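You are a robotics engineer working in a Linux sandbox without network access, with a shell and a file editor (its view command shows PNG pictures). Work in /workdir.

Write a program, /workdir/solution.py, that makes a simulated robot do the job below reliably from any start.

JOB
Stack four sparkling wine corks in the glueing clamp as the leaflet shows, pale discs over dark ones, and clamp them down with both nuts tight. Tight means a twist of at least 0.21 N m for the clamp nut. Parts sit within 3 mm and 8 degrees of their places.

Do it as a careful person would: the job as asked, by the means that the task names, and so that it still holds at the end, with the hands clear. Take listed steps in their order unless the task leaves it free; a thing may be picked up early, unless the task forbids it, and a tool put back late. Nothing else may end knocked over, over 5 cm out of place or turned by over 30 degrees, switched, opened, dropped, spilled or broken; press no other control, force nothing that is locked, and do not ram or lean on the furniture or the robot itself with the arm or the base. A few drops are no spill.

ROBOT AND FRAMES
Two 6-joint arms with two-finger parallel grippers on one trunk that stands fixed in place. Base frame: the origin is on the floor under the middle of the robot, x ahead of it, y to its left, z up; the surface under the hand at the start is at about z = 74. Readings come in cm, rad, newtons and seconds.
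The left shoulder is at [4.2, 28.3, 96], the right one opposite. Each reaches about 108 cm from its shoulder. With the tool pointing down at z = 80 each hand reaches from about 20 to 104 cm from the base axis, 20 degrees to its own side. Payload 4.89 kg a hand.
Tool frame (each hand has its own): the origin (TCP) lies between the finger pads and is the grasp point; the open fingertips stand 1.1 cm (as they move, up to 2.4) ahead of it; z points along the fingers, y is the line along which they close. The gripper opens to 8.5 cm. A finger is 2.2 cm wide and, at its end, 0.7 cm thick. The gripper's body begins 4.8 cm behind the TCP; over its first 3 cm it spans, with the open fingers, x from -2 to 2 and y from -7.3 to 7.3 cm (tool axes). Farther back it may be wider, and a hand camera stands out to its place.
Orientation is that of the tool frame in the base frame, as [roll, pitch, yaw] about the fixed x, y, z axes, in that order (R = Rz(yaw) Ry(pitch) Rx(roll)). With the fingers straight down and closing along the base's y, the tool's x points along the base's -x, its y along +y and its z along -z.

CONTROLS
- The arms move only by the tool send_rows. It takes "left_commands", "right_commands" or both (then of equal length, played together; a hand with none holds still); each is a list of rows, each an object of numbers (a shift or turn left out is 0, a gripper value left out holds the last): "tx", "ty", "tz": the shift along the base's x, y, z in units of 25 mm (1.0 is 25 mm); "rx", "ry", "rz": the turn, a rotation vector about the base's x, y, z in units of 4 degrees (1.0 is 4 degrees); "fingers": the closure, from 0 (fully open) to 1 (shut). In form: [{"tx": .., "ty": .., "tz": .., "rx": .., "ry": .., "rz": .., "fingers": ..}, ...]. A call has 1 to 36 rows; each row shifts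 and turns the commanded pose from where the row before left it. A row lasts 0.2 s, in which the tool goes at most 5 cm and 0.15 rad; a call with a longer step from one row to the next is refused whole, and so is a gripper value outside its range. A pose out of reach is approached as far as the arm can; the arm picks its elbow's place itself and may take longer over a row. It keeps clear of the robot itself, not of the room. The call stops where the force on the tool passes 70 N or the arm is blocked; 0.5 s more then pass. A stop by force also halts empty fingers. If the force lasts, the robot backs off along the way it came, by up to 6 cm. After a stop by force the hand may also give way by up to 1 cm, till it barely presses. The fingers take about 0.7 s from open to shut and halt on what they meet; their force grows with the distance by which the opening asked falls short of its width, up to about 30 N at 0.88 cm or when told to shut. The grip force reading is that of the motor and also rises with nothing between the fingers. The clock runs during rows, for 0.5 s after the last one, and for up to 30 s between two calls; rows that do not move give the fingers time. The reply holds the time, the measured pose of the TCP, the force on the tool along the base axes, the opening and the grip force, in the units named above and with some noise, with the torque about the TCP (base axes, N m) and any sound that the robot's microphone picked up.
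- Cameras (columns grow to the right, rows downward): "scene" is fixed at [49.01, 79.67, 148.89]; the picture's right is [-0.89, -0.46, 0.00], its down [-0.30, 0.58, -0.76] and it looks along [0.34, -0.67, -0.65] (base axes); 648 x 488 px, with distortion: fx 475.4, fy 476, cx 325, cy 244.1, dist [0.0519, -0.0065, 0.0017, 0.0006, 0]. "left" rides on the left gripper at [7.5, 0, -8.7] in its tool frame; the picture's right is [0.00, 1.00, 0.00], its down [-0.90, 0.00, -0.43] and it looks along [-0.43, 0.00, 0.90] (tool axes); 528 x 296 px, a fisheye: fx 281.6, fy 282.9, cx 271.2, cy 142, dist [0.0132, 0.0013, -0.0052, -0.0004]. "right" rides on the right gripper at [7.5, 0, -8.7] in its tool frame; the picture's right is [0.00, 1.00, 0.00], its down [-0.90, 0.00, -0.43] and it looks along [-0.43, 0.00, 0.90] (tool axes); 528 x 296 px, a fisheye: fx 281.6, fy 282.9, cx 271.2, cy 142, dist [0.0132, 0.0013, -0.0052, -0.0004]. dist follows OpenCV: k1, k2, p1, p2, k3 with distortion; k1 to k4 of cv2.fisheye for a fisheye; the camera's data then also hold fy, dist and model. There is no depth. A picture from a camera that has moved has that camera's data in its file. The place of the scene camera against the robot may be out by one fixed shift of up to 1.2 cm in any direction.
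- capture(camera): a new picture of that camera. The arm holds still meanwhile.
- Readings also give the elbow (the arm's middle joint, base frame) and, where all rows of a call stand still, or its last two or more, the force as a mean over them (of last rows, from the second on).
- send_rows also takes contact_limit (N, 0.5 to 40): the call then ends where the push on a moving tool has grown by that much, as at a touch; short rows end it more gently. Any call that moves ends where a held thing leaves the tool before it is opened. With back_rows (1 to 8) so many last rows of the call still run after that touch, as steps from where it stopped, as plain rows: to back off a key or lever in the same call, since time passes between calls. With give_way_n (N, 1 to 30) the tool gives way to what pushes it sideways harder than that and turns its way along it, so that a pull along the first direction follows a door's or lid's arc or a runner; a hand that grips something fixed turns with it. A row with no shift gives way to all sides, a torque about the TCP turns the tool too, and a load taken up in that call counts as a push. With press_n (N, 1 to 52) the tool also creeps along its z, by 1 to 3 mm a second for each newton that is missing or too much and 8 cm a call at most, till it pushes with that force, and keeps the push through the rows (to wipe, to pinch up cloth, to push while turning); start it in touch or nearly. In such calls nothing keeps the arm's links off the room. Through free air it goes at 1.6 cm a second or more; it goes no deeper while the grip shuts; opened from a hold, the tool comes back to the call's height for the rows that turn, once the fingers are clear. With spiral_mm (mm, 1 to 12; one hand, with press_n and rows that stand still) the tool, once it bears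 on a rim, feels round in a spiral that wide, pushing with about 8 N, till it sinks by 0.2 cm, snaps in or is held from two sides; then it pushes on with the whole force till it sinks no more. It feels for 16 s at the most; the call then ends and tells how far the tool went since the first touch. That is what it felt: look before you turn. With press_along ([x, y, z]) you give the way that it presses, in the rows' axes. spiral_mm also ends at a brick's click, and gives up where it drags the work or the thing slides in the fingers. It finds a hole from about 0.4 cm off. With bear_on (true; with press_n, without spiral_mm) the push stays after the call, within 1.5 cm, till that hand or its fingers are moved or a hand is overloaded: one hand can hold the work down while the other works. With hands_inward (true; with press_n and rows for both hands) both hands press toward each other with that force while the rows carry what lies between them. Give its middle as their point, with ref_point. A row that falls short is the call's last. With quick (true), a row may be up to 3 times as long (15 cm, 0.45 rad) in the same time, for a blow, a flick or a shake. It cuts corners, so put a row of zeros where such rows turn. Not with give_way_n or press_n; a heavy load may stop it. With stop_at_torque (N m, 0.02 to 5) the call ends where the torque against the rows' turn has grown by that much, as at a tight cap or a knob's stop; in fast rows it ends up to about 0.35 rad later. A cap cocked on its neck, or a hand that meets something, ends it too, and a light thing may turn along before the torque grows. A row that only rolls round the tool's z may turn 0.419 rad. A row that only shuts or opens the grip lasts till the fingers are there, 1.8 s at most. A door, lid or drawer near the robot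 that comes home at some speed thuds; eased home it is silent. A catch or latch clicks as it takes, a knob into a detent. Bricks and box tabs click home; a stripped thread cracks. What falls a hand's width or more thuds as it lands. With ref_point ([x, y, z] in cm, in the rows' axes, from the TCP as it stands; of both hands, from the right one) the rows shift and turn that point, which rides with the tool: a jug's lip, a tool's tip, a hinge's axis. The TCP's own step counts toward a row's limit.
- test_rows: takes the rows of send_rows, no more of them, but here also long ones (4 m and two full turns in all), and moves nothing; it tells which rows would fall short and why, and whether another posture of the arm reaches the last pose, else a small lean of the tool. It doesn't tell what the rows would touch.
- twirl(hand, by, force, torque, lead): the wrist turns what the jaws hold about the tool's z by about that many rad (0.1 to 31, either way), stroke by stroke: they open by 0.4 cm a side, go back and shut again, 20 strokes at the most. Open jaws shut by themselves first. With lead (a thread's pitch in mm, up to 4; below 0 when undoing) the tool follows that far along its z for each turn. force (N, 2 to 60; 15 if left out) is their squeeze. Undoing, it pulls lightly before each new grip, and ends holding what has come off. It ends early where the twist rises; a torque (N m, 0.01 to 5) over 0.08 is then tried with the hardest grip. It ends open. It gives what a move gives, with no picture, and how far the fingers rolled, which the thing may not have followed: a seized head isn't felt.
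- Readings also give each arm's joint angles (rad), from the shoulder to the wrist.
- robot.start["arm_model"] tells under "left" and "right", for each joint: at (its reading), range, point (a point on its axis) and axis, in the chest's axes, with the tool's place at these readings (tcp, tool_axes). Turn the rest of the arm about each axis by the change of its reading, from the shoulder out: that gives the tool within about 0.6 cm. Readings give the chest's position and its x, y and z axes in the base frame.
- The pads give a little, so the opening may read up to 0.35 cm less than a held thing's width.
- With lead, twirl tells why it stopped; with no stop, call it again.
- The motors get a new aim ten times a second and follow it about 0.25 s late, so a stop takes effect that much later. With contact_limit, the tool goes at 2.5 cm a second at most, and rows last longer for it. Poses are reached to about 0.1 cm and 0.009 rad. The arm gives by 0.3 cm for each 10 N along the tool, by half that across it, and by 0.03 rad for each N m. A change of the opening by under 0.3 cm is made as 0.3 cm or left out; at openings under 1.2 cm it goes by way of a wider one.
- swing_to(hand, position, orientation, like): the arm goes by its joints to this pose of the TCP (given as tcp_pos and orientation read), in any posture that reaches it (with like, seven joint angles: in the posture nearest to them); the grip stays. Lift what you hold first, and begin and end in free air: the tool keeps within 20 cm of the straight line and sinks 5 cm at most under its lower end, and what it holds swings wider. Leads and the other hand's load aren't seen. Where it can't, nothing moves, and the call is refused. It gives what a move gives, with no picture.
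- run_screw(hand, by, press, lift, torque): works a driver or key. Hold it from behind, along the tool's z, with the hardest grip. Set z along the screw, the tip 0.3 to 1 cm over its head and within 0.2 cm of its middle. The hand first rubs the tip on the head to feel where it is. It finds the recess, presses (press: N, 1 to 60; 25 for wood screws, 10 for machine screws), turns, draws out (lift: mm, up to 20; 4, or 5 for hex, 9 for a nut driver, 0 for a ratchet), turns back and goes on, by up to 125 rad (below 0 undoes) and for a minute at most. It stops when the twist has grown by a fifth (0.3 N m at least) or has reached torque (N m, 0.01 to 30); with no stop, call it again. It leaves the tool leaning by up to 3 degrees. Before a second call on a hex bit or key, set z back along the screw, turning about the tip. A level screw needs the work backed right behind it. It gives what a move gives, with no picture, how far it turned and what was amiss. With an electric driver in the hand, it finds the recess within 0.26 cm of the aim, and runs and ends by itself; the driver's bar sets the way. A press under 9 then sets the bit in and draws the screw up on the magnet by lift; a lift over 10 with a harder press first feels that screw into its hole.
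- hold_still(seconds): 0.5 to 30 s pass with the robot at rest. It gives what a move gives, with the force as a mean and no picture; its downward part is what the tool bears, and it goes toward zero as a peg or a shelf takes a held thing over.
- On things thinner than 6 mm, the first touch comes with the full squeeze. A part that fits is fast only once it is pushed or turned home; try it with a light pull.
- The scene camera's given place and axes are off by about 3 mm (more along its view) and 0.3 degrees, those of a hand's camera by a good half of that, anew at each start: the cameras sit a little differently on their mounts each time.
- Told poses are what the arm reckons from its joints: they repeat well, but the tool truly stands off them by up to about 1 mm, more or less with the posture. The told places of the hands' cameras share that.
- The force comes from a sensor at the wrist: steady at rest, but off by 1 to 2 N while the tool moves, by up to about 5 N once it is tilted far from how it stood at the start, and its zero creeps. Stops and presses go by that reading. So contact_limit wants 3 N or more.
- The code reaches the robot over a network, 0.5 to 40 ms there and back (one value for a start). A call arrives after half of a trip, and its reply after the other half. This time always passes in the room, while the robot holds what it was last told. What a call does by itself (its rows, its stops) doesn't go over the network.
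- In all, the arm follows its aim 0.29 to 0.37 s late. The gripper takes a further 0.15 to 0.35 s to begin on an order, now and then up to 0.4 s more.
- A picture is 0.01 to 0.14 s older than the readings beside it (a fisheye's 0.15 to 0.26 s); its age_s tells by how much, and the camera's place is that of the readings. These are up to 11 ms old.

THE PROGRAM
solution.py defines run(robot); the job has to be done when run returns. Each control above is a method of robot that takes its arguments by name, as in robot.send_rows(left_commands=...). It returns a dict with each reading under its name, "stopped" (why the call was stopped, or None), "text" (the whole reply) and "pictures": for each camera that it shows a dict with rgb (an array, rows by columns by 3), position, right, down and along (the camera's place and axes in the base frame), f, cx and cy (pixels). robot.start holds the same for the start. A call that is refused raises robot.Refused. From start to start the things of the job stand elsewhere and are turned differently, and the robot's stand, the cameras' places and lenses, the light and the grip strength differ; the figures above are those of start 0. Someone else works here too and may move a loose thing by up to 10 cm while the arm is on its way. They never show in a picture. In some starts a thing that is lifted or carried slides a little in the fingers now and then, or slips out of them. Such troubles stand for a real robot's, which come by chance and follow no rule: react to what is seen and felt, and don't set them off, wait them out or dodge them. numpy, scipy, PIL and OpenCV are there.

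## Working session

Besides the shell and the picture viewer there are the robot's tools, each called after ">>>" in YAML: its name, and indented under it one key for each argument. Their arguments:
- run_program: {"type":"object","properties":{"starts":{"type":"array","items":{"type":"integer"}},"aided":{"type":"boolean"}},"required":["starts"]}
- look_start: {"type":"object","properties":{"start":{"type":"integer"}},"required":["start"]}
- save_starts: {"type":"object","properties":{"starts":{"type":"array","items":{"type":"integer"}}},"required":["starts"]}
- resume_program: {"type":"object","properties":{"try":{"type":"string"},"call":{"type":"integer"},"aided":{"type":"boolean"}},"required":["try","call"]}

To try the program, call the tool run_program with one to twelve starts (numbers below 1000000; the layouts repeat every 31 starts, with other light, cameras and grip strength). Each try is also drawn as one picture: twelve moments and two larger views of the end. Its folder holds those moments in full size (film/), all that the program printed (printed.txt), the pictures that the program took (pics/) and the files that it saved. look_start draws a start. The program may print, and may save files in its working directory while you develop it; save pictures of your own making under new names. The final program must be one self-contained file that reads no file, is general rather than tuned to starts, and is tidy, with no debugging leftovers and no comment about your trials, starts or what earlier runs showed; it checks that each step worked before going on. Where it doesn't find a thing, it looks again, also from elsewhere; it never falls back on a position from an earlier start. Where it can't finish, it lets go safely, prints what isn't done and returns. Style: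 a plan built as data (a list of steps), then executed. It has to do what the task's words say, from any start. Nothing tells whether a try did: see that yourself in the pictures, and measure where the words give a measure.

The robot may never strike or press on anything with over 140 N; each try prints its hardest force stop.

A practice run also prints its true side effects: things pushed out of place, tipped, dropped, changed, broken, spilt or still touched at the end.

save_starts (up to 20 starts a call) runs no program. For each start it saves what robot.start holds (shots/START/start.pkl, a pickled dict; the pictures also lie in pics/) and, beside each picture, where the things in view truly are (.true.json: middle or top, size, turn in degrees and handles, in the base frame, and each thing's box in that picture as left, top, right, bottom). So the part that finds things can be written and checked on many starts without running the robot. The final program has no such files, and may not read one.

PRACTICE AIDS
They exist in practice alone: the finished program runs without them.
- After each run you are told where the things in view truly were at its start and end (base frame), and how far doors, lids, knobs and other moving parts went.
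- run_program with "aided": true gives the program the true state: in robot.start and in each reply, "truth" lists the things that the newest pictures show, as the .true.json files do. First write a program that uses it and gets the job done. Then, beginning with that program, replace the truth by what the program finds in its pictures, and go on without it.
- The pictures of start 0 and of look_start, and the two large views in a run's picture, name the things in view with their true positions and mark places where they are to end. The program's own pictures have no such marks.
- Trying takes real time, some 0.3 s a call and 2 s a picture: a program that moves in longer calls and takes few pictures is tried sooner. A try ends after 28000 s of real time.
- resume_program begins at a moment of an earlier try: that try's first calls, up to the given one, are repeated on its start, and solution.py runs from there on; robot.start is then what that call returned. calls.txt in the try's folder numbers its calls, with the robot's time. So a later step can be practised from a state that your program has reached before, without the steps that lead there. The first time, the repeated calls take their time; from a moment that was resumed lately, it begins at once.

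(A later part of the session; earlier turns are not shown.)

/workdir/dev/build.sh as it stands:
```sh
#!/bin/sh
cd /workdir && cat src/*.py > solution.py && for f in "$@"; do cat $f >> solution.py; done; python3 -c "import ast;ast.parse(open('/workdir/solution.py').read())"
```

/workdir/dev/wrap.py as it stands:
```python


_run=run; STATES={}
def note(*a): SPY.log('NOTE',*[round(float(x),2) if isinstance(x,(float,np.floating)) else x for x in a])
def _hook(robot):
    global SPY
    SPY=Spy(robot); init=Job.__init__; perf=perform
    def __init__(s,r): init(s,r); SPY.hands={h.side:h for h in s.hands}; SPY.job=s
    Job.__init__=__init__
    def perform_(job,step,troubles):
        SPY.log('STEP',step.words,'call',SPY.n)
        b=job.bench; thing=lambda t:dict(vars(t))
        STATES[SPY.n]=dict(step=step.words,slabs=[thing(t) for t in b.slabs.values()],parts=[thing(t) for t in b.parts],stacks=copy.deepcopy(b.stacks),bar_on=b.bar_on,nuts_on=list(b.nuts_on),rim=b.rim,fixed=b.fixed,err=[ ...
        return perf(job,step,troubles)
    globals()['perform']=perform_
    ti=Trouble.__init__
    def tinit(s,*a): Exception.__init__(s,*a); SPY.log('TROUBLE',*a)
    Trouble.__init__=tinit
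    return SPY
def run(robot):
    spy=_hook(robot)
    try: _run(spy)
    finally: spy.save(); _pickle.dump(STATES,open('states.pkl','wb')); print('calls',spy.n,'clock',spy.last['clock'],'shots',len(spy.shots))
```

```bash
cd /workdir && python3 dev/tpad.py | grep -v " pad " | awk '{print}' | cut -c5-100; sed -n 1,40p dev/tplan.py | cut -c1-200
```

```text
start17  dark disc true t0   n3 -> t0   y307 0.84 (up 0.85) d0.15
start17  pale disc true t0   n3 -> t0   y317 0.87 (up 0.86) d0.11
start17  body      true t90  n3 -> t90  y 87 0.73 (up 0.36) d0.05
start17  pale disc true t180 n2 -> t0   y329 0.79 (up 0.84) d0.16
start17  body      true t90  n3 -> t90  y 78 0.49 (up 0.28) d0.07
start18  body      true t90  n3 -> t90  y 67 0.70 (up 0.34) d0.09
start18  dark disc true t0   n3 -> t0   y357 0.87 (up 0.86) d0.08
start18  pale disc true t0   n3 -> t0   y 10 0.88 (up 0.86) d0.14
start18  body      true t90  n3 -> t90  y 75 0.58 (up 0.33) d0.06
start20  body      true t0   n3 -> t0   y358 0.78 (up 0.79) d0.02
start20  dark disc true t0   n3 -> t0   y  1 0.60 (up 0.59) d0.09
start20  pale disc true t57  n3 -> t56  y223 0.56 (up 0.40) d0.05
start20  body      true t90  n3 -> t90  y 89 0.71 (up 0.36) d0.07
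start20  body      true t0   n3 -> t0   y  7 0.75 (up 0.71) d0.02
start20  body      true t90  n3 -> t90  y 91 0.67 (up 0.34) d0.03
start25  body      true t0   n3 -> t0   y360 0.71 (up 0.69) d0.06
start25  pale disc true t0   n3 -> t0   y320 0.86 (up 0.84) d0.04
start25  body      true t90  n3 -> t90  y120 0.58 (up 0.30) d0.01
start25  dark disc true t0   n3 -> t0   y349 0.76 (up 0.74) d0.07
start25  body      true t90  n3 -> t90  y 21 0.66 (up 0.32) d0.06
start4   dark disc true t0   n3 -> t0   y357 0.86 (up 0.87) d0.05
start4   pale disc true t0   n3 -> t0   y360 0.82 (up 0.88) d0.02
start4   body      true t90  n3 -> t90  y100 0.78 (up 0.36) d0.10
start4   body      true t90  n3 -> t90  y 72 0.66 (up 0.40) d0.09
start5   dark disc true t0   n3 -> t0   y  0 0.73 (up 0.74) d0.09
start5   pale disc true t0   n3 -> t0   y359 0.87 (up 0.86) d0.04
start5   body      true t90  n3 -> t90  y 72 0.67 (up 0.32) d0.13
start5   body      true t90  n3 -> t90  y 78 0.64 (up 0.32) d0.14
start22  dark disc true t0   n3 -> t0   y329 0.82 (up 0.78) d0.16
start22  pale disc true t0   n3 -> t0   y  4 0.88 (up 0.87) d0.13
start22  body      true t0   n3 -> t0   y355 0.71 (up 0.72) d0.23
start22  dark disc true t18  n3 -> t20  y264 0.78 (up 0.66) d0.16
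start22  pale disc true t21  n3 -> t20  y123 0.80 (up 0.64) d0.15
start22  body      true t0   n3 -> t0   y  8 0.77 (up 0.77) d0.17
start22  body      true t0   n3 -> t0   y  2 0.76 (up 0.76) d0.20
start17  body      true t0   n3 -> t0   y359 0.71 (up 0.70) d0.02
start18  body      true t0   n3 -> t0   y  3 0.79 (up 0.79) d0.08
start18  pale disc true t0   n3 -> t0   y  0 0.85 (up 0.85) d0.09
start20  body      true t90  n3 -> t90  y104 0.78 (up 0.37) d0.06
start20  body      true t0   n3 -> t0   y  0 0.83 (up 0.82) d0.06
start23  dark disc true t180 n3 -> t0   y  0 0.83 (up 0.82) d0.04
start29  body      true t90  n3 -> t90  y101 0.63 (up 0.35) d0.04
start29  body      true t180 n3 -> t0   y360 0.85 (up 0.84) d0.11
start8   body      true t0   n3 -> t0   y360 0.79 (up 0.77) d0.01
start8   body      true t90  n3 -> t90  y136 0.77 (up 0.33) d0.05
start8   body      true t0   n3 -> t0   y  0 0.84 (up 0.84) d0.06
start8   pale disc true t0   n3 -> t0   y360 0.89 (up 0.90) d0.14
import sys; sys.path.insert(0,'dev')
from data import *
class Fake:
    def __init__(s,i): s.start=pickle.load(open(f'shots/{i}/start.pkl','rb'))
def tryroute(pl,t):
    h=t.hand; w=GRIP[t.source.thing.kind][0]
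    a,b=t.pick.shifted(z=t.source.rise),t.place.shifted(z=t.target.rise)
    load=(t.source.thing.body()-t.pick.p)@t.pick.axes
    try:
        r=h.arm.route(a,b,pl.relief(t.source.thing),np.concatenate([hand_points(w),load]))
        L=sum(np.linalg.norm(q.p-p.p) for p,q in zip([a]+r,r))-np.linalg.norm(a.p-b.p)
        return '!' if L>15 else ''
    except Trouble: return 'NOROUTE'
def name(t): return f"{t.hand.side[0]}{t.pick.lean:.0f}"
def apply(b,t):
    th,new=t.source.thing,t.target.thing
    if th.kind=='bar': b.slabs['bar']=new
    else: b.parts=[new if p is th else p for p in b.parts]
for i in map(int,sys.argv[1:]):
    b=pickle.load(open(f'tmp/bench{i}.pkl','rb')); b.parts=[Part(p.kind,p.p) for p in b.parts]; R=Fake(i); H=[Hand(R,s,dict(R.start)) for s in('left','right')]
    out=f'{i}: '; t0=time.time()
    try:
        pl=Planner(b,H); out+=' '.join(f'{c[0].kind[0]}{len(c)}' for c in (pl.calibration(h)[1] for h in H))+' '
        if pl.nut_slack(b.base)<0:
            way,blocking,holds=pl.base_move(); goal=way[-1]
            out+=f'MOVE {goal.xy-b.base.xy} {goal.yaw-b.base.yaw:.0f} '
            for th in blocking:
                t=Planner(b,H).relay(table_site(th),th.xy,lambda s:0.0,way); out+=f'clear {th.kind} {name(t)} '; apply(b,t)
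            out+=str([(h.hand.side[0],h.along,round(h.pose.yaw),h.pose.lean) for h in holds])+' '; b.slabs['base']=goal
        for kind,places in(('body',CAGES),('dark disc',CAGES),('pale disc',CAGES),('pad',CAGES),('bar',(0.,)),('nut',STUDS)):
            places=sorted(places,key=lambda a:-b.base.point(a)[1]); out+='| '
            for k,along in enumerate(places):
                things=lambda:[b.slabs['bar']] if kind=='bar' else b.loose(kind)
                if not things(): out+='none '; continue
                for n in range(3):
                    pl=Planner(b,H); targets=[clamp_site(b.base,kind,a) for a in places[k:]]
                    
                    try: t=pl.next_transfer(things(),targets)
                    except Trouble: t=Planner(b,H,0,MARGINS[1]).next_transfer(things(),targets); out+='tight:'
                    out+=name(t)+tryroute(pl,t)
```

```bash
cd /workdir && sh dev/build.sh dev/spy.py dev/wrap.py && python3 -c "import solution"
```

```text
(no output)
```

>>> run_program:
  starts: [0,1,2,3,4,5,6,7,9,10,11,12]
  aided: true

```text
start 0: the program ran to its end; ended at 1109 s after 382 calls; force stops 0; side effects: none; picture: runs/025_start0/film.png
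truly, at the start (base frame, cm): clamp base middle [77.8, 15.3, 79.5], turned 89.0 degrees; cork body middle [84.0, 43.1, 76.2], turned -91.0 degrees; dark cork disc middle [75.9, -13.7, 76.1], turned -75.0 degrees; pale cork disc middle [69.8, -15.3, 76.1], turned -75.0 degrees; press pad middle [93.6, -15.2, 75.2], turned 124.0 degrees; cork body middle [84.2, 50.3, 76.2], turned -91.0 degrees; dark cork disc middle [77.4, -19.1, 76.1], turned -75.0 degrees; pale cork disc middle [71.2, -20.7, 76.1], turned -75.0 degrees; press pad middle [78.5, -43.7, 75.2], turned -112.0 degrees; cork body middle [77.2, 43.3, 76.2], turned -91.0 degrees; dark cork disc middle [78.8, -24.5, 76.1], turned -75.0 degrees; pale cork disc middle [72.6, -26.2, 76.1], turned -75.0 degrees; press pad middle [90.5, 8.1, 75.2], turned 135.0 degrees; cork body middle [77.4, 50.5, 76.2], turned -91.0 degrees; dark cork disc middle [80.2, -29.9, 76.1], turned -75.0 degrees; pale cork disc middle [74.0, -31.6, 76.1], turned -75.0 degrees
truly, at the end (base frame, cm): clamp base middle [77.8, 15.3, 79.5], turned 88.0 degrees; cork body middle [77.7, 12.5, 77.2], turned -93.0 degrees; dark cork disc middle [78.0, 23.6, 79.3], turned -74.0 degrees; pale cork disc middle [78.1, 23.6, 79.9], turned -75.0 degrees; press pad middle [77.7, 12.4, 81.4], turned 142.0 degrees; cork body middle [78.1, 23.7, 77.2], turned -92.0 degrees; dark cork disc middle [77.8, 18.1, 79.3], turned -117.0 degrees; pale cork disc middle [77.9, 18.0, 79.9], turned -78.0 degrees; press pad middle [77.9, 18.1, 81.4], turned 46.0 degrees; cork body middle [77.6, 6.9, 77.2], turned -92.0 degrees; dark cork disc middle [77.7, 12.5, 79.3], turned -75.0 degrees; pale cork disc middle [77.5, 6.9, 79.9], turned -75.0 degrees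; press pad middle [78.1, 23.7, 81.4], turned 125.0 degrees; cork body middle [77.9, 18.1, 77.2], turned -94.0 degrees; dark cork disc middle [77.5, 6.9, 79.3], turned -75.0 degrees; pale cork disc middle [77.7, 12.5, 79.9], turned 34.0 degrees
Done: four corks are stacked and both nuts are tight.
calls 382 clock 1108.8 shots 77

start 1: the program ran to its end; ended at 1101 s after 395 calls; force stops 0; side effects: none; picture: runs/025_start1/film.png
truly, at the start (base frame, cm): clamp base middle [77.4, 7.1, 79.5], turned -95.0 degrees; cork body middle [80.4, 31.5, 76.2], turned -104.0 degrees; dark cork disc middle [83.6, -13.8, 76.1], turned -66.0 degrees; pale cork disc middle [77.8, -16.3, 76.1], turned -66.0 degrees; press pad middle [89.6, 9.7, 75.2], turned -113.0 degrees; cork body middle [82.1, 38.5, 76.2], turned -104.0 degrees; dark cork disc middle [85.9, -18.9, 76.1], turned -66.0 degrees; pale cork disc middle [80.0, -21.5, 76.1], turned -66.0 degrees; press pad middle [64.9, -20.2, 75.2], turned -158.0 degrees; cork body middle [73.7, 33.1, 76.2], turned -104.0 degrees; dark cork disc middle [88.1, -24.1, 76.1], turned -66.0 degrees; pale cork disc middle [82.2, -26.6, 76.1], turned -66.0 degrees; press pad middle [86.4, -2.2, 75.2], turned 107.0 degrees; cork body middle [75.5, 40.1, 76.2], turned -104.0 degrees; dark cork disc middle [90.3, -29.2, 76.1], turned -66.0 degrees; pale cork disc middle [84.5, -31.7, 76.1], turned -66.0 degrees
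truly, at the end (base frame, cm): clamp base middle [77.4, 7.1, 79.5], turned -95.0 degrees; cork body middle [76.7, -1.2, 77.2], turned -98.0 degrees; dark cork disc middle [78.2, 15.5, 79.3], turned -61.0 degrees; pale cork disc middle [77.6, 9.9, 79.9], turned -76.0 degrees; press pad middle [78.2, 15.5, 81.4], turned -117.0 degrees; cork body middle [77.7, 9.9, 77.2], turned -98.0 degrees; dark cork disc middle [77.6, 9.9, 79.3], turned -74.0 degrees; pale cork disc middle [77.2, 4.4, 79.8], turned -72.0 degrees; press pad middle [76.8, -1.2, 81.3], turned -163.0 degrees; cork body middle [77.2, 4.3, 77.2], turned -99.0 degrees; dark cork disc middle [77.2, 4.3, 79.3], turned -72.0 degrees; pale cork disc middle [76.7, -1.2, 79.8], turned -74.0 degrees; press pad middle [77.2, 4.4, 81.3], turned 102.0 degrees; cork body middle [78.2, 15.5, 77.2], turned -109.0 degrees; dark cork disc middle [76.7, -1.2, 79.3], turned -72.0 degrees; pale cork disc middle [78.2, 15.5, 79.9], turned 39.0 degrees
Done: four corks are stacked and both nuts are tight.
calls 395 clock 1101.3 shots 79

start 2: the program ran to its end; ended at 1406 s after 478 calls; force stops 0; side effects: none; picture: runs/025_start2/film.png
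truly, at the start (base frame, cm): clamp base middle [95.6, 12.4, 79.5], turned 101.0 degrees; cork body middle [91.6, 45.1, 76.2], turned -72.0 degrees; dark cork disc middle [80.1, -15.8, 76.1], turned -105.0 degrees; pale cork disc middle [73.9, -14.2, 76.1], turned -105.0 degrees; press pad middle [93.2, -7.2, 75.2], turned -35.0 degrees; cork body middle [89.3, 51.9, 76.2], turned -72.0 degrees; dark cork disc middle [78.7, -21.3, 76.1], turned -105.0 degrees; pale cork disc middle [72.5, -19.6, 76.1], turned -105.0 degrees; press pad middle [89.8, -28.4, 75.2], turned -34.0 degrees; cork body middle [85.1, 42.9, 76.2], turned -72.0 degrees; dark cork disc middle [77.3, -26.7, 76.1], turned -105.0 degrees; pale cork disc middle [71.1, -25.1, 76.1], turned -105.0 degrees; press pad middle [89.1, -23.0, 75.2], turned -12.0 degrees; cork body middle [82.9, 49.8, 76.2], turned -72.0 degrees; dark cork disc middle [75.9, -32.1, 76.1], turned -105.0 degrees; pale cork disc middle [69.7, -30.5, 76.1], turned -105.0 degrees
truly, at the end (base frame, cm): clamp base middle [88.2, 15.0, 79.5], turned 80.0 degrees; cork body middle [87.8, 12.2, 77.2], turned -69.0 degrees; dark cork disc middle [89.7, 23.3, 79.3], turned -165.0 degrees; pale cork disc middle [89.6, 23.3, 79.9], turned -102.0 degrees; press pad middle [89.7, 23.3, 81.4], turned -96.0 degrees; cork body middle [89.7, 23.3, 77.2], turned -72.0 degrees; dark cork disc middle [88.7, 17.8, 79.3], turned -135.0 degrees; pale cork disc middle [88.7, 17.8, 79.9], turned -102.0 degrees; press pad middle [86.8, 6.7, 81.3], turned 36.0 degrees; cork body middle [86.8, 6.7, 77.2], turned -45.0 degrees; dark cork disc middle [87.8, 12.2, 79.3], turned -156.0 degrees; pale cork disc middle [87.8, 12.3, 79.9], turned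 -148.0 degrees; press pad middle [88.7, 17.7, 81.4], turned -72.0 degrees; cork body middle [88.7, 17.8, 77.2], turned -71.0 degrees; dark cork disc middle [86.8, 6.7, 79.3], turned -154.0 degrees; pale cork disc middle [86.8, 6.7, 79.8], turned -117.0 degrees
put a body into cage 4: the fingers did not shut on the body
Done: four corks are stacked and both nuts are tight.
calls 478 clock 1406.0 shots 103

start 3: the program ran to its end; ended at 1124 s after 386 calls; force stops 0; side effects: none; picture: runs/025_start3/film.png
truly, at the start (base frame, cm): clamp base middle [79.7, 9.4, 79.5], turned -81.0 degrees; cork body middle [76.8, 41.8, 76.2], turned -84.0 degrees; dark cork disc middle [78.2, -16.3, 76.1], turned -91.0 degrees; pale cork disc middle [71.8, -16.1, 76.1], turned -91.0 degrees; press pad middle [95.1, -10.5, 75.2], turned 137.0 degrees; cork body middle [76.1, 49.0, 76.2], turned -84.0 degrees; dark cork disc middle [78.0, -21.8, 76.1], turned -91.0 degrees; pale cork disc middle [71.6, -21.7, 76.1], turned -91.0 degrees; press pad middle [89.5, -2.1, 75.2], turned 98.0 degrees; cork body middle [70.1, 41.2, 76.2], turned -84.0 degrees; dark cork disc middle [77.9, -27.4, 76.1], turned -91.0 degrees; pale cork disc middle [71.5, -27.3, 76.1], turned -91.0 degrees; press pad middle [85.8, -18.6, 75.2], turned -171.0 degrees; cork body middle [69.4, 48.3, 76.2], turned -84.0 degrees; dark cork disc middle [77.7, -33.0, 76.1], turned -91.0 degrees; pale cork disc middle [71.3, -32.9, 76.1], turned -91.0 degrees
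truly, at the end (base frame, cm): clamp base middle [79.7, 9.4, 79.5], turned -81.0 degrees; cork body middle [81.1, 1.1, 77.2], turned -84.0 degrees; dark cork disc middle [78.4, 17.7, 79.3], turned -93.0 degrees; pale cork disc middle [78.4, 17.7, 79.9], turned -92.0 degrees; press pad middle [79.2, 12.1, 81.4], turned -147.0 degrees; cork body middle [79.3, 12.2, 77.2], turned -85.0 degrees; dark cork disc middle [80.2, 6.6, 79.3], turned -93.0 degrees; pale cork disc middle [80.2, 6.6, 79.9], turned -93.0 degrees; press pad middle [78.4, 17.7, 81.4], turned 47.0 degrees; cork body middle [80.1, 6.6, 77.2], turned -82.0 degrees; dark cork disc middle [81.1, 1.1, 79.3], turned -94.0 degrees; pale cork disc middle [81.1, 1.1, 79.9], turned -93.0 degrees; press pad middle [80.2, 6.6, 81.3], turned -172.0 degrees; cork body middle [78.4, 17.7, 77.2], turned -85.0 degrees; dark cork disc middle [79.3, 12.2, 79.3], turned 149.0 degrees; pale cork disc middle [79.3, 12.2, 79.9], turned 149.0 degrees
Done: four corks are stacked and both nuts are tight.
calls 386 clock 1123.6 shots 77

start 4: the program ran to its end; ended at 1133 s after 379 calls; force stops 0; side effects: none; picture: runs/025_start4/film.png
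truly, at the start (base frame, cm): clamp base middle [81.8, 6.5, 79.5], turned -86.0 degrees; cork body middle [82.8, 41.7, 76.2], turned -102.0 degrees; dark cork disc middle [74.4, -14.9, 76.1], turned -77.0 degrees; pale cork disc middle [68.2, -16.3, 76.1], turned -77.0 degrees; press pad middle [86.1, -30.9, 75.2], turned 78.0 degrees; cork body middle [84.3, 48.7, 76.2], turned -102.0 degrees; dark cork disc middle [75.6, -20.4, 76.1], turned -77.0 degrees; pale cork disc middle [69.4, -21.8, 76.1], turned -77.0 degrees; press pad middle [98.8, -2.2, 75.2], turned 7.0 degrees; cork body middle [76.2, 43.0, 76.2], turned -102.0 degrees; dark cork disc middle [76.8, -25.9, 76.1], turned -77.0 degrees; pale cork disc middle [70.6, -27.2, 76.1], turned -77.0 degrees; press pad middle [94.6, 8.2, 75.2], turned 13.0 degrees; cork body middle [77.6, 50.1, 76.2], turned -102.0 degrees; dark cork disc middle [78.0, -31.3, 76.1], turned -77.0 degrees; pale cork disc middle [71.8, -32.7, 76.1], turned -77.0 degrees
truly, at the end (base frame, cm): clamp base middle [81.7, 6.5, 79.5], turned -85.0 degrees; cork body middle [82.3, -1.8, 77.2], turned -97.0 degrees; dark cork disc middle [81.0, 14.9, 79.2], turned -71.0 degrees; pale cork disc middle [81.0, 14.9, 79.8], turned -70.0 degrees; press pad middle [82.3, -1.9, 81.4], turned 84.0 degrees; cork body middle [81.5, 9.3, 77.2], turned -97.0 degrees; dark cork disc middle [81.9, 3.7, 79.3], turned -70.0 degrees; pale cork disc middle [81.4, 9.3, 79.8], turned -69.0 degrees; press pad middle [81.4, 9.3, 81.3], turned 75.0 degrees; cork body middle [81.9, 3.8, 77.2], turned -97.0 degrees; dark cork disc middle [82.3, -1.8, 79.3], turned -70.0 degrees; pale cork disc middle [81.9, 3.7, 79.9], turned -69.0 degrees; press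 pad middle [81.0, 14.9, 81.3], turned -42.0 degrees; cork body middle [81.0, 14.9, 77.2], turned -97.0 degrees; dark cork disc middle [81.4, 9.3, 79.3], turned 178.0 degrees; pale cork disc middle [82.3, -1.8, 79.9], turned -70.0 degrees
Done: four corks are stacked and both nuts are tight.
calls 379 clock 1132.8 shots 76

start 5: the program ran to its end; ended at 1245 s after 469 calls; force stops 0; side effects: none; picture: runs/025_start5/film.png
truly, at the start (base frame, cm): clamp base middle [81.9, 12.0, 79.5], turned 78.0 degrees; cork body middle [85.5, 42.4, 76.2], turned -108.0 degrees; dark cork disc middle [88.4, -10.2, 76.1], turned -87.0 degrees; pale cork disc middle [82.0, -10.5, 76.1], turned -87.0 degrees; press pad middle [69.7, -20.4, 75.2], turned 107.0 degrees; cork body middle [87.8, 49.2, 76.2], turned -108.0 degrees; dark cork disc middle [88.6, -15.8, 76.1], turned -87.0 degrees; pale cork disc middle [82.3, -16.1, 76.1], turned -87.0 degrees; press pad middle [92.7, 8.7, 75.2], turned -146.0 degrees; cork body middle [79.0, 44.5, 76.2], turned -108.0 degrees; dark cork disc middle [88.9, -21.4, 76.1], turned -87.0 degrees; pale cork disc middle [82.5, -21.7, 76.1], turned -87.0 degrees; press pad middle [99.5, -15.6, 75.2], turned 177.0 degrees; cork body middle [81.3, 51.4, 76.2], turned -108.0 degrees; dark cork disc middle [89.2, -27.0, 76.1], turned -87.0 degrees; pale cork disc middle [82.8, -27.3, 76.1], turned -87.0 degrees
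truly, at the end (base frame, cm): clamp base middle [81.9, 12.0, 79.5], turned 78.0 degrees; cork body middle [80.2, 3.8, 77.2], turned -109.0 degrees; dark cork disc middle [83.6, 20.2, 79.3], turned 9.0 degrees; pale cork disc middle [83.6, 20.2, 79.9], turned -110.0 degrees; press pad middle [81.3, 9.2, 81.4], turned 105.0 degrees; cork body middle [82.5, 14.7, 77.2], turned -110.0 degrees; dark cork disc middle [82.5, 14.7, 79.3], turned -86.0 degrees; pale cork disc middle [82.5, 14.7, 79.9], turned -88.0 degrees; press pad middle [83.6, 20.1, 81.4], turned 172.0 degrees; cork body middle [81.3, 9.3, 77.2], turned -102.0 degrees; dark cork disc middle [81.3, 9.2, 79.3], turned -87.0 degrees; pale cork disc middle [81.3, 9.2, 79.9], turned -87.0 degrees; press pad middle [82.5, 14.7, 81.4], turned -145.0 degrees; cork body middle [83.6, 20.2, 77.2], turned -110.0 degrees; dark cork disc middle [80.1, 3.8, 79.3], turned -86.0 degrees; pale cork disc middle [80.2, 3.8, 79.9], turned -85.0 degrees
put a body into cage 3: the body is not where it was
lay the bar on the pads: the part slipped out of the fingers
Done: four corks are stacked and both nuts are tight.
calls 469 clock 1244.6 shots 103

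start 6: the program ran to its end; ended at 1168 s after 400 calls; force stops 0; side effects: none; picture: runs/025_start6/film.png
truly, at the start (base frame, cm): clamp base middle [82.9, 7.6, 79.5], turned -95.0 degrees; cork body middle [77.8, 31.8, 76.2], turned -80.0 degrees; dark cork disc middle [75.9, -14.8, 76.1], turned -72.0 degrees; pale cork disc middle [69.8, -16.7, 76.1], turned -72.0 degrees; press pad middle [96.0, 3.6, 75.2], turned -67.0 degrees; cork body middle [76.6, 38.9, 76.2], turned -80.0 degrees; dark cork disc middle [77.6, -20.1, 76.1], turned -72.0 degrees; pale cork disc middle [71.5, -22.1, 76.1], turned -72.0 degrees; press pad middle [98.4, -12.3, 75.2], turned 14.0 degrees; cork body middle [71.1, 30.7, 76.2], turned -80.0 degrees; dark cork disc middle [79.3, -25.4, 76.1], turned -72.0 degrees; pale cork disc middle [73.2, -27.4, 76.1], turned -72.0 degrees; press pad middle [88.6, -18.4, 75.2], turned -41.0 degrees; cork body middle [69.9, 37.8, 76.2], turned -80.0 degrees; dark cork disc middle [81.0, -30.8, 76.1], turned -72.0 degrees; pale cork disc middle [74.9, -32.7, 76.1], turned -72.0 degrees
truly, at the end (base frame, cm): clamp base middle [82.9, 7.6, 79.5], turned -95.0 degrees; cork body middle [82.6, 4.9, 77.2], turned -76.0 degrees; dark cork disc middle [83.7, 16.0, 79.3], turned -68.0 degrees; pale cork disc middle [83.7, 16.0, 79.9], turned -67.0 degrees; press pad middle [83.7, 16.0, 81.4], turned -121.0 degrees; cork body middle [83.7, 16.0, 77.2], turned -76.0 degrees; dark cork disc middle [82.6, 4.8, 79.3], turned -66.0 degrees; pale cork disc middle [83.2, 10.4, 79.9], turned -67.0 degrees; press pad middle [83.2, 10.4, 81.3], turned 49.0 degrees; cork body middle [82.1, -0.7, 77.2], turned -76.0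 degrees; dark cork disc middle [82.1, -0.7, 79.3], turned -67.0 degrees; pale cork disc middle [82.1, -0.7, 79.8], turned -66.0 degrees; press pad middle [82.2, -0.7, 81.3], turned -32.0 degrees; cork body middle [83.1, 10.4, 77.2], turned -76.0 degrees; dark cork disc middle [83.1, 10.4, 79.3], turned 23.0 degrees; pale cork disc middle [82.7, 4.8, 79.8], turned 45.0 degrees
Done: four corks are stacked and both nuts are tight.
calls 400 clock 1168.5 shots 79

start 7: the program ran to its end; ended at 1297 s after 447 calls; force stops 0; side effects: none; picture: runs/025_start7/film.png
truly, at the start (base frame, cm): clamp base middle [90.6, 15.9, 79.5], turned 83.0 degrees; cork body middle [75.8, 42.1, 76.2], turned -97.0 degrees; dark cork disc middle [88.8, -7.8, 76.1], turned -96.0 degrees; pale cork disc middle [82.5, -7.2, 76.1], turned -96.0 degrees; press pad middle [66.4, -21.0, 75.2], turned 63.0 degrees; cork body middle [76.6, 49.3, 76.2], turned -97.0 degrees; dark cork disc middle [88.3, -13.4, 76.1], turned -96.0 degrees; pale cork disc middle [81.9, -12.8, 76.1], turned -96.0 degrees; press pad middle [95.8, -11.1, 75.2], turned 26.0 degrees; cork body middle [69.0, 43.0, 76.2], turned -97.0 degrees; dark cork disc middle [87.8, -19.0, 76.1], turned -96.0 degrees; pale cork disc middle [81.4, -18.3, 76.1], turned -96.0 degrees; press pad middle [83.7, -33.4, 75.2], turned -117.0 degrees; cork body middle [69.9, 50.1, 76.2], turned -97.0 degrees; dark cork disc middle [87.2, -24.5, 76.1], turned -96.0 degrees; pale cork disc middle [80.8, -23.9, 76.1], turned -96.0 degrees
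truly, at the end (base frame, cm): clamp base middle [88.9, 16.7, 79.5], turned 76.0 degrees; cork body middle [88.3, 14.0, 77.2], turned -101.0 degrees; dark cork disc middle [89.6, 19.5, 79.3], turned -140.0 degrees; pale cork disc middle [91.0, 24.9, 79.9], turned -107.0 degrees; press pad middle [89.6, 19.4, 81.4], turned 58.0 degrees; cork body middle [91.0, 24.9, 77.2], turned -102.0 degrees; dark cork disc middle [88.2, 14.0, 79.3], turned -158.0 degrees; pale cork disc middle [89.6, 19.5, 79.9], turned -149.0 degrees; press pad middle [91.0, 24.9, 81.4], turned -41.0 degrees; cork body middle [86.8, 8.6, 77.2], turned -99.0 degrees; dark cork disc middle [86.8, 8.6, 79.3], turned -157.0 degrees; pale cork disc middle [88.2, 14.0, 79.9], turned -129.0 degrees; press pad middle [86.8, 8.6, 81.3], turned -12.0 degrees; cork body middle [89.6, 19.5, 77.2], turned -102.0 degrees; dark cork disc middle [90.9, 24.9, 79.3], turned -100.0 degrees; pale cork disc middle [86.8, 8.6, 79.9], turned -137.0 degrees
Done: four corks are stacked and both nuts are tight.
calls 447 clock 1296.6 shots 90

start 9: the program ran to its end; ended at 402 s after 195 calls; force stops 0; side effects: none; picture: runs/025_start9/film.png
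truly, at the start (base frame, cm): clamp base middle [79.6, 7.2, 79.5], turned -177.0 degrees; cork body middle [86.1, 40.8, 76.2], turned -72.0 degrees; dark cork disc middle [81.6, -16.7, 76.1], turned -106.0 degrees; pale cork disc middle [75.5, -14.9, 76.1], turned -106.0 degrees; press pad middle [89.0, 16.3, 75.2], turned -66.0 degrees; cork body middle [83.8, 47.6, 76.2], turned -72.0 degrees; dark cork disc middle [80.0, -22.1, 76.1], turned -106.0 degrees; pale cork disc middle [73.9, -20.2, 76.1], turned -106.0 degrees; press pad middle [76.2, -2.9, 75.2], turned 175.0 degrees; cork body middle [79.6, 38.7, 76.2], turned -72.0 degrees; dark cork disc middle [78.4, -27.4, 76.1], turned -106.0 degrees; pale cork disc middle [72.3, -25.6, 76.1], turned -106.0 degrees; press pad middle [85.7, -43.8, 75.2], turned 175.0 degrees; cork body middle [77.4, 45.5, 76.2], turned -72.0 degrees; dark cork disc middle [76.9, -32.8, 76.1], turned -106.0 degrees; pale cork disc middle [70.7, -31.0, 76.1], turned -106.0 degrees
truly, at the end (base frame, cm): clamp base middle [79.6, 7.2, 79.5], turned -177.0 degrees; cork body middle [86.1, 40.8, 76.2], turned -72.0 degrees; dark cork disc middle [81.6, -16.7, 76.1], turned -106.0 degrees; pale cork disc middle [75.5, -14.9, 76.1], turned -106.0 degrees; press pad middle [89.0, 16.3, 75.2], turned -66.0 degrees; cork body middle [83.8, 47.6, 76.2], turned -72.0 degrees; dark cork disc middle [80.0, -22.1, 76.1], turned -106.0 degrees; pale cork disc middle [73.9, -20.2, 76.1], turned -106.0 degrees; press pad middle [76.2, -2.9, 75.2], turned 175.0 degrees; cork body middle [79.6, 38.7, 76.2], turned -72.0 degrees; dark cork disc middle [78.4, -27.4, 76.1], turned -106.0 degrees; pale cork disc middle [72.3, -25.6, 76.1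], turned -106.0 degrees; press pad middle [85.7, -43.8, 75.2], turned 175.0 degrees; cork body middle [77.4, 45.5, 76.2], turned -72.0 degrees; dark cork disc middle [76.9, -32.8, 76.1], turned -106.0 degrees; pale cork disc middle [70.7, -31.0, 76.1], turned -106.0 degrees
calibrate the left camera: the left camera's pictures do not agree
calibrate the left camera: the left camera's pictures do not agree
calibrate the left camera: the left camera's pictures do not agree
calibrate the left camera: the left camera's pictures do not agree
calibrate the left camera: the left camera's pictures do not agree
calibrate the left camera: the left camera's pictures do not agree
calibrate the left camera: the left camera's pictures do not agree
calibrate the left camera: the left camera's pictures do not agree
Not done: calibrate the left camera; calibrate the right camera; bring the clamp within reach; put a body into cage 1; put a body into cage 2; put a body into cage 3; put a body into cage 4; put a dark disc into cage 1; put a dark disc into cage 2; put a dark disc into cage 3; put a dark disc into cage 4; put a pale disc into cage 1; put a pale disc into cage 2; put a pale disc into cage 3; put a pale disc into cage 4; put a pad into cage 1; put a pad into cage 2; put a pad into cage 3; put a pad into cage 4; keep the clamp within reach; lay the bar on the pads; set a nut on stud 1; set a nut on stud 2; run nut 1 down; run nut 2 down; tighten both nuts; take the hands clear
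calls 195 clock 401.7 shots 88

start 10: the program ran to its end; ended at 1420 s after 525 calls; force stops 0; side effects: none; picture: runs/025_start10/film.png
truly, at the start (base frame, cm): clamp base middle [84.0, 8.3, 79.5], turned 132.0 degrees; cork body middle [78.4, 40.1, 76.2], turned -100.0 degrees; dark cork disc middle [80.1, -16.1, 76.1], turned -96.0 degrees; pale cork disc middle [73.8, -15.4, 76.1], turned -96.0 degrees; press pad middle [64.5, -25.8, 75.2], turned 157.0 degrees; cork body middle [79.6, 47.2, 76.2], turned -100.0 degrees; dark cork disc middle [79.6, -21.6, 76.1], turned -96.0 degrees; pale cork disc middle [73.2, -21.0, 76.1], turned -96.0 degrees; press pad middle [66.1, -6.7, 75.2], turned -175.0 degrees; cork body middle [71.6, 41.2, 76.2], turned -100.0 degrees; dark cork disc middle [79.0, -27.2, 76.1], turned -96.0 degrees; pale cork disc middle [72.6, -26.6, 76.1], turned -96.0 degrees; press pad middle [95.5, -11.0, 75.2], turned -68.0 degrees; cork body middle [72.8, 48.3, 76.2], turned -100.0 degrees; dark cork disc middle [78.4, -32.8, 76.1], turned -96.0 degrees; pale cork disc middle [72.1, -32.1, 76.1], turned -96.0 degrees
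truly, at the end (base frame, cm): clamp base middle [81.8, 6.4, 79.5], turned 109.0 degrees; cork body middle [84.6, -1.5, 77.2], turned -101.0 degrees; dark cork disc middle [79.0, 14.3, 79.3], turned -125.0 degrees; pale cork disc middle [79.0, 14.3, 79.9], turned -96.0 degrees; press pad middle [80.8, 9.1, 81.4], turned 155.0 degrees; cork body middle [80.8, 9.1, 77.2], turned -100.0 degrees; dark cork disc middle [82.7, 3.8, 79.3], turned -87.0 degrees; pale cork disc middle [82.7, 3.8, 79.9], turned -96.0 degrees; press pad middle [79.0, 14.4, 81.4], turned -176.0 degrees; cork body middle [82.7, 3.8, 77.2], turned -101.0 degrees; dark cork disc middle [84.5, -1.5, 79.3], turned -96.0 degrees; pale cork disc middle [84.5, -1.5, 79.8], turned -97.0 degrees; press pad middle [84.5, -1.5, 81.3], turned -114.0 degrees; cork body middle [79.0, 14.3, 77.2], turned -101.0 degrees; dark cork disc middle [80.9, 9.0, 79.3], turned 154.0 degrees; pale cork disc middle [80.8, 9.1, 79.9], turned 164.0 degrees
put a pad into cage 3: the part slipped out of the fingers
Done: four corks are stacked and both nuts are tight.
calls 525 clock 1419.9 shots 112

start 11: the program ran to its end; ended at 2414 s after 734 calls; force stops 0; side effects: none; picture: runs/025_start11/film.png
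truly, at the start (base frame, cm): clamp base middle [81.8, 9.9, 79.5], turned -89.0 degrees; cork body middle [86.9, 39.7, 76.2], turned -86.0 degrees; dark cork disc middle [80.9, -12.8, 76.1], turned -104.0 degrees; pale cork disc middle [74.7, -11.3, 76.1], turned -104.0 degrees; press pad middle [100.4, 3.7, 75.2], turned 123.0 degrees; cork body middle [86.4, 46.9, 76.2], turned -86.0 degrees; dark cork disc middle [79.6, -18.3, 76.1], turned -104.0 degrees; pale cork disc middle [73.3, -16.7, 76.1], turned -104.0 degrees; press pad middle [94.6, -20.7, 75.2], turned 65.0 degrees; cork body middle [80.1, 39.3, 76.2], turned -86.0 degrees; dark cork disc middle [78.2, -23.7, 76.1], turned -104.0 degrees; pale cork disc middle [72.0, -22.2, 76.1], turned -104.0 degrees; press pad middle [99.9, 12.0, 75.2], turned -40.0 degrees; cork body middle [79.6, 46.5, 76.2], turned -86.0 degrees; dark cork disc middle [76.9, -29.1, 76.1], turned -104.0 degrees; pale cork disc middle [70.7, -27.6, 76.1], turned -104.0 degrees
truly, at the end (base frame, cm): clamp base middle [81.7, 9.9, 79.5], turned -89.0 degrees; cork body middle [81.8, 7.2, 77.2], turned -89.0 degrees; dark cork disc middle [81.6, 18.3, 79.3], turned -125.0 degrees; pale cork disc middle [81.6, 18.3, 79.9], turned -106.0 degrees; press pad middle [81.8, 12.7, 81.4], turned 64.0 degrees; cork body middle [81.6, 18.3, 77.2], turned -86.0 degrees; dark cork disc middle [81.7, 12.7, 79.3], turned -156.0 degrees; pale cork disc middle [81.7, 12.7, 79.9], turned -107.0 degrees; press pad middle [81.8, 7.1, 81.3], turned 76.0 degrees; cork body middle [81.9, 1.5, 77.2], turned -87.0 degrees; dark cork disc middle [81.8, 7.1, 79.3], turned -106.0 degrees; pale cork disc middle [81.8, 7.2, 79.9], turned -106.0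 degrees; press pad middle [81.6, 18.4, 81.4], turned -109.0 degrees; cork body middle [81.7, 12.7, 77.2], turned -86.0 degrees; dark cork disc middle [81.9, 1.5, 79.3], turned -106.0 degrees; pale cork disc middle [81.9, 1.6, 79.9], turned -105.0 degrees
put a pad into cage 4: the part slipped out of the fingers
tighten both nuts: the nuts do not come tight
Done: four corks are stacked and both nuts are tight.
calls 734 clock 2413.8 shots 147

start 12: the program ran to its end; ended at 1083 s after 542 calls; force stops 0; side effects: none; picture: runs/025_start12/film.png
truly, at the start (base frame, cm): clamp base middle [82.0, 8.4, 79.5], turned 98.0 degrees; cork body middle [88.3, 32.1, 76.2], turned -94.0 degrees; dark cork disc middle [80.3, -14.0, 76.1], turned -93.0 degrees; pale cork disc middle [73.9, -13.7, 76.1], turned -93.0 degrees; press pad middle [94.3, -5.5, 75.2], turned -178.0 degrees; cork body middle [88.8, 39.3, 76.2], turned -94.0 degrees; dark cork disc middle [80.0, -19.6, 76.1], turned -93.0 degrees; pale cork disc middle [73.7, -19.3, 76.1], turned -93.0 degrees; press pad middle [66.8, -39.1, 75.2], turned -72.0 degrees; cork body middle [81.5, 32.6, 76.2], turned -94.0 degrees; dark cork disc middle [79.8, -25.2, 76.1], turned -93.0 degrees; pale cork disc middle [73.4, -24.9, 76.1], turned -93.0 degrees; press pad middle [97.7, -35.5, 75.2], turned -114.0 degrees; cork body middle [82.0, 39.8, 76.2], turned -94.0 degrees; dark cork disc middle [79.5, -30.8, 76.1], turned -93.0 degrees; pale cork disc middle [73.1, -30.5, 76.1], turned -93.0 degrees
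truly, at the end (base frame, cm): clamp base middle [82.0, 8.4, 79.5], turned 98.0 degrees; cork body middle [83.1, 0.1, 77.2], turned -98.0 degrees; dark cork disc middle [80.9, 16.7, 79.3], turned -103.0 degrees; pale cork disc middle [80.9, 16.7, 79.9], turned -97.0 degrees; press pad middle [82.4, 5.6, 81.4], turned -163.0 degrees; cork body middle [81.6, 11.2, 77.2], turned -97.0 degrees; dark cork disc middle [82.4, 5.6, 79.3], turned -97.0 degrees; pale cork disc middle [81.6, 11.2, 79.9], turned -98.0 degrees; press pad middle [83.2, 0.1, 81.4], turned 124.0 degrees; cork body middle [82.4, 5.7, 77.2], turned -96.0 degrees; dark cork disc middle [83.2, 0.1, 79.3], turned -100.0 degrees; pale cork disc middle [83.2, 0.1, 79.9], turned -98.0 degrees; press pad middle [81.6, 11.2, 81.4], turned 44.0 degrees; cork body middle [80.9, 16.8, 77.2], turned -96.0 degrees; dark cork disc middle [81.6, 11.2, 79.3], turned 173.0 degrees; pale cork disc middle [82.4, 5.6, 79.9], turned 175.0 degrees
put a pad into cage 2: the fingers did not shut on the pad
set a nut on stud 1: the base is not where it was
run nut 1 down: the base is not where it was
run nut 1 down: the base is not where it was
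run nut 1 down: the base is not where it was
run nut 1 down: the base is not where it was
run nut 1 down: the base is not where it was
run nut 1 down: the base is not where it was
run nut 1 down: the base is not where it was
run nut 1 down: the base is not where it was
Not done: run nut 1 down; run nut 2 down; tighten both nuts; take the hands clear
calls 542 clock 1083.0 shots 154
```

```bash
cd /workdir; grep -h "NOTE calibrated" runs/025_start*/log.txt | cut -c6-90 | head -40; python3 dev/sum.py '\*\*' 025_start12 025_start11 025_start2 025_start5 025_start10 | cut -c1-1400
```

```text
calibrated left 0.81 [-0.07  0.04  0.13 -0.    0.    0.  ]
calibrated right 0.7 [-0.   -0.1   0.07 -0.   -0.    0.  ]
calibrated left 0.8 [-0.15  0.13  0.16 -0.01  0.    0.  ]
calibrated right 0.76 [ 0.07  0.26 -0.49 -0.    0.   -0.  ]
calibrated left 0.82 [-0.1   0.05  0.28 -0.    0.   -0.  ]
calibrated right 0.7 [ 0.07  0.06  0.06 -0.   -0.   -0.  ]
calibrated left 0.87 [ 0.12 -0.05  0.35 -0.    0.    0.  ]
calibrated right 0.69 [-0.09  0.1  -0.19  0.   -0.    0.  ]
calibrated left 0.87 [-0.01 -0.19 -0.46 -0.    0.01 -0.  ]
calibrated right 0.72 [-0.13  0.12  0.01 -0.    0.    0.  ]
calibrated left 0.83 [ 0.02  0.08  0.12 -0.    0.01  0.  ]
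calibrated right 0.7 [ 0.05  0.02  0.18 -0.    0.    0.  ]
calibrated left 0.84 [-0.05  0.17  0.07 -0.01  0.    0.  ]
calibrated right 0.75 [ 0.06  0.21  0.18 -0.    0.    0.  ]
calibrated left 0.83 [ 0.   -0.07  0.13 -0.01 -0.    0.  ]
calibrated right 0.75 [-0.14  0.01 -0.4  -0.   -0.    0.  ]
calibrated left 0.84 [ 0.08  0.3   0.1  -0.    0.01  0.  ]
calibrated right 0.74 [ 0.1  -0.25 -0.07 -0.   -0.    0.  ]
calibrated left 0.86 [ 0.3  -0.01 -0.21 -0.    0.    0.  ]
calibrated right 0.72 [ 0.12  0.27  0.12 -0.   -0.    0.  ]
calibrated left 0.87 [ 0.05 -0.05  0.21 -0.   -0.    0.  ]
calibrated right 0.71 [-0.02 -0.04 -0.09 -0.    0.   -0.  ]
calibrated left 0.15 [ 0.07  0.5   8.77 -0.09  0.01  0.  ]
calibrated left 0.15 [ 0.56 -0.04  2.06  0.    0.03  0.  ]
calibrated left 0.13 [-0.02  1.18  8.57 -0.14  0.    0.  ]
calibrated left 0.08 [-0.01  0.59 10.69 -0.12  0.    0.  ]
calibrated left 0.12 [ 0.12  0.14  0.22 -0.01  0.01  0.  ]
calibrated left 0.12 [ 0.07  1.37  7.31 -0.13  0.01  0.  ]
calibrated left 0.14 [-0.15 -0.24  4.3   0.   -0.   -0.  ]
calibrated left 0.1 [-0.02  1.13 10.45 -0.17  0.   -0.  ]
== 025_start12
pad2@183: P(0.65,1.0,0.84,d0.07) **the fingers did not shut on the pad** inspect pad [ 91.6 -11.68] -> pad [ 91.64 -11.59 74. ] 0 -0.21 0.69 survey [] gauge 2.8 81.2 2.52 gauge 2.8 80.2 2.52 P(0.51,1.0,0.6,d0.20) short 0.07 
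set a nut on stud 1@280: P(0.82,1.0,0.8,d0.14) bas2(0.12,97.64) **the base is not where it was** inspect nut [67.82 40.14] -> nut [67.94 40.26 74. ] 0 -0.87 0.82 survey [] gauge 12.8 85.92 2.52 gauge 12.8 84.42 2.52 P(0.87,1.0,0.82,d0.20) short 0.06 
run nut 1 down@349: bas2(0.17,97.67) **the base is not where it was** survey [] bas2(0.28,97.61) **the base is not where it was** survey [] bas2(0.15,97.62) **the base is not where it was** survey [] bas2(0.2,97.71) **the base is not where it was** survey [] bas2(0.31,97.68) gap 12.8 85.83 0.7 bas2(0.24,97.7) **the base is not where it was** survey [] bas2(0.41,97.66) gap 12.8 85.81 0.69 bas2(0.31,97.7) T(14.5,14.50,-) bas2(0.26,97.65) **the base is not where it was** survey [] bas2(0.08,97.58) **the base is not where it was** survey [] bas1(0.33,97.69) bas2(0.24,97.69) **the base is not where it was** 
== 025_start11
pad4@197: P(0.88,1.0,0.96,d0.12) <r-20 move<travel<go 90.21S> **the part slipped out of the fingers** inspect pad [ 72.07 -25.34] -> pad [ 71.96 -25.31 75. ] 0 -0.23 0.72 survey [] gauge -8.4 81.2 2.52 gauge -8.4 80.2 2.52 P(0.74,1.0,0.8,d0.05) short 0.03 
tighten both nuts@406: <r0 turn_nut<tight 86.42S> T(2.5,2.496,-) <r-0 turn_nut<tight 86.46S> T(2.5,2.496,-) <r0 turn_nut<tight 86.53S> T(2.5,2.496,-) <r0 turn_nut<tight 86.48S> T(2.5,2.496,-) <r0 turn_nut<tight 86.51S> T(2.5,2.496,-) T(2.5,2.496,-) T(2.5,2.496,-) <r0 turn_nut<tight 86.5S> T(2.5,2.496,-) <r0 turn_nut<tight 86.51S> <l-0 turn_nut<tight 86.47S> <r0 turn_nut<tight 86.53S> T(2.5,2.496,-) <r0 turn_nut<tight 86.5S> T(2.5,2.496,-) <r0 turn_nut<tight 86.51S> T(2.5,2.496,-) <r-0 turn_nut<tight 86.48S> T(2.5,2.496,-) <r0 turn_nut<tight 86.43S> T(2.5,2.496,-) <r0 turn_nut<tight 86.47S> T(2.5,2.496,-) **the nuts do not come tight** survey [] <r0 turn_nut<tight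 86.47S> T(2.5,2.496,-) T(2.5,2.496,-) T(2.5,2.496,-) T(2.5,2.496,-) T(2.5,2.496,-) T(2.5,2.496,-) T(2.5,2.496,-) T(2.5,2.496,-) T(2.5,2.496,-) T(2.5,2.496,-) T(2.5,2.496,-) T(2.5,2.496,-) T(2.5,2.496,-) T(2.5,2.496,-) <l0 turn_nut<tight 86.43S> T(2.5,2.496,-) <l-0 turn_nut<tight 86.49S> T(2.5,2.496,-) <l-0 turn_nut<tight 86.44S> <r1 turn_nut<tight 86.49S> <l0 turn_nut<tight 86.52S> <r0 turn_nut<tight 86.44S> 
== 025_start2
body4@117: P(0.74,1.0,0.87,d0.04) **the fingers did not shut on the body** inspect body [86.81 51.56] -> body [86.89 51.56 74.4 ] 0 0.18 0.8 survey [] gauge -8.4 79.1 2.52 gauge -8.4 76.4 2.52 P(0.77,1.0,0.94,d0.02) <l0 feel<insert<in 84.41S> short 5.28 <l-0 work_in<insert 79.42S> spiral 0.29 [-0.06 0.1 ] 
== 025_start5
body3@57: P(0.1,0.04,0.12,d0.67) **the body is not where it was** inspect body [82.99 51.35] -> body [83.44 51.33 74.4 ] 0 -11.13 0.77 survey [] gauge -2.8 79.1 2.54 gauge -2.8 76.4 2.54 P(0.76,1.0,0.93,d0.04) short 0.15 
lay the bar on the pads@250: <l0 move<take<fetc 82.51S> **the part slipped out of the fingers** survey [] gauge 0.0 83.9 2.54 gauge 0.0 82.6 2.54 short 0.04 
== 025_start10
pad3@228: P(0.78,1.0,0.87,d0.04) <r10 move<take<fetc 83.56S> **the part slipped out of the fingers** inspect pad [ 94.36 -11. ] -> pad [ 94.57 -11.11 74. ] 118 13.99 0.61 survey [] gauge -2.8 81.2 2.52 gauge -2.8 80.2 2.52 P(0.69,1.0,0.79,d0.08) short 0.07 
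```

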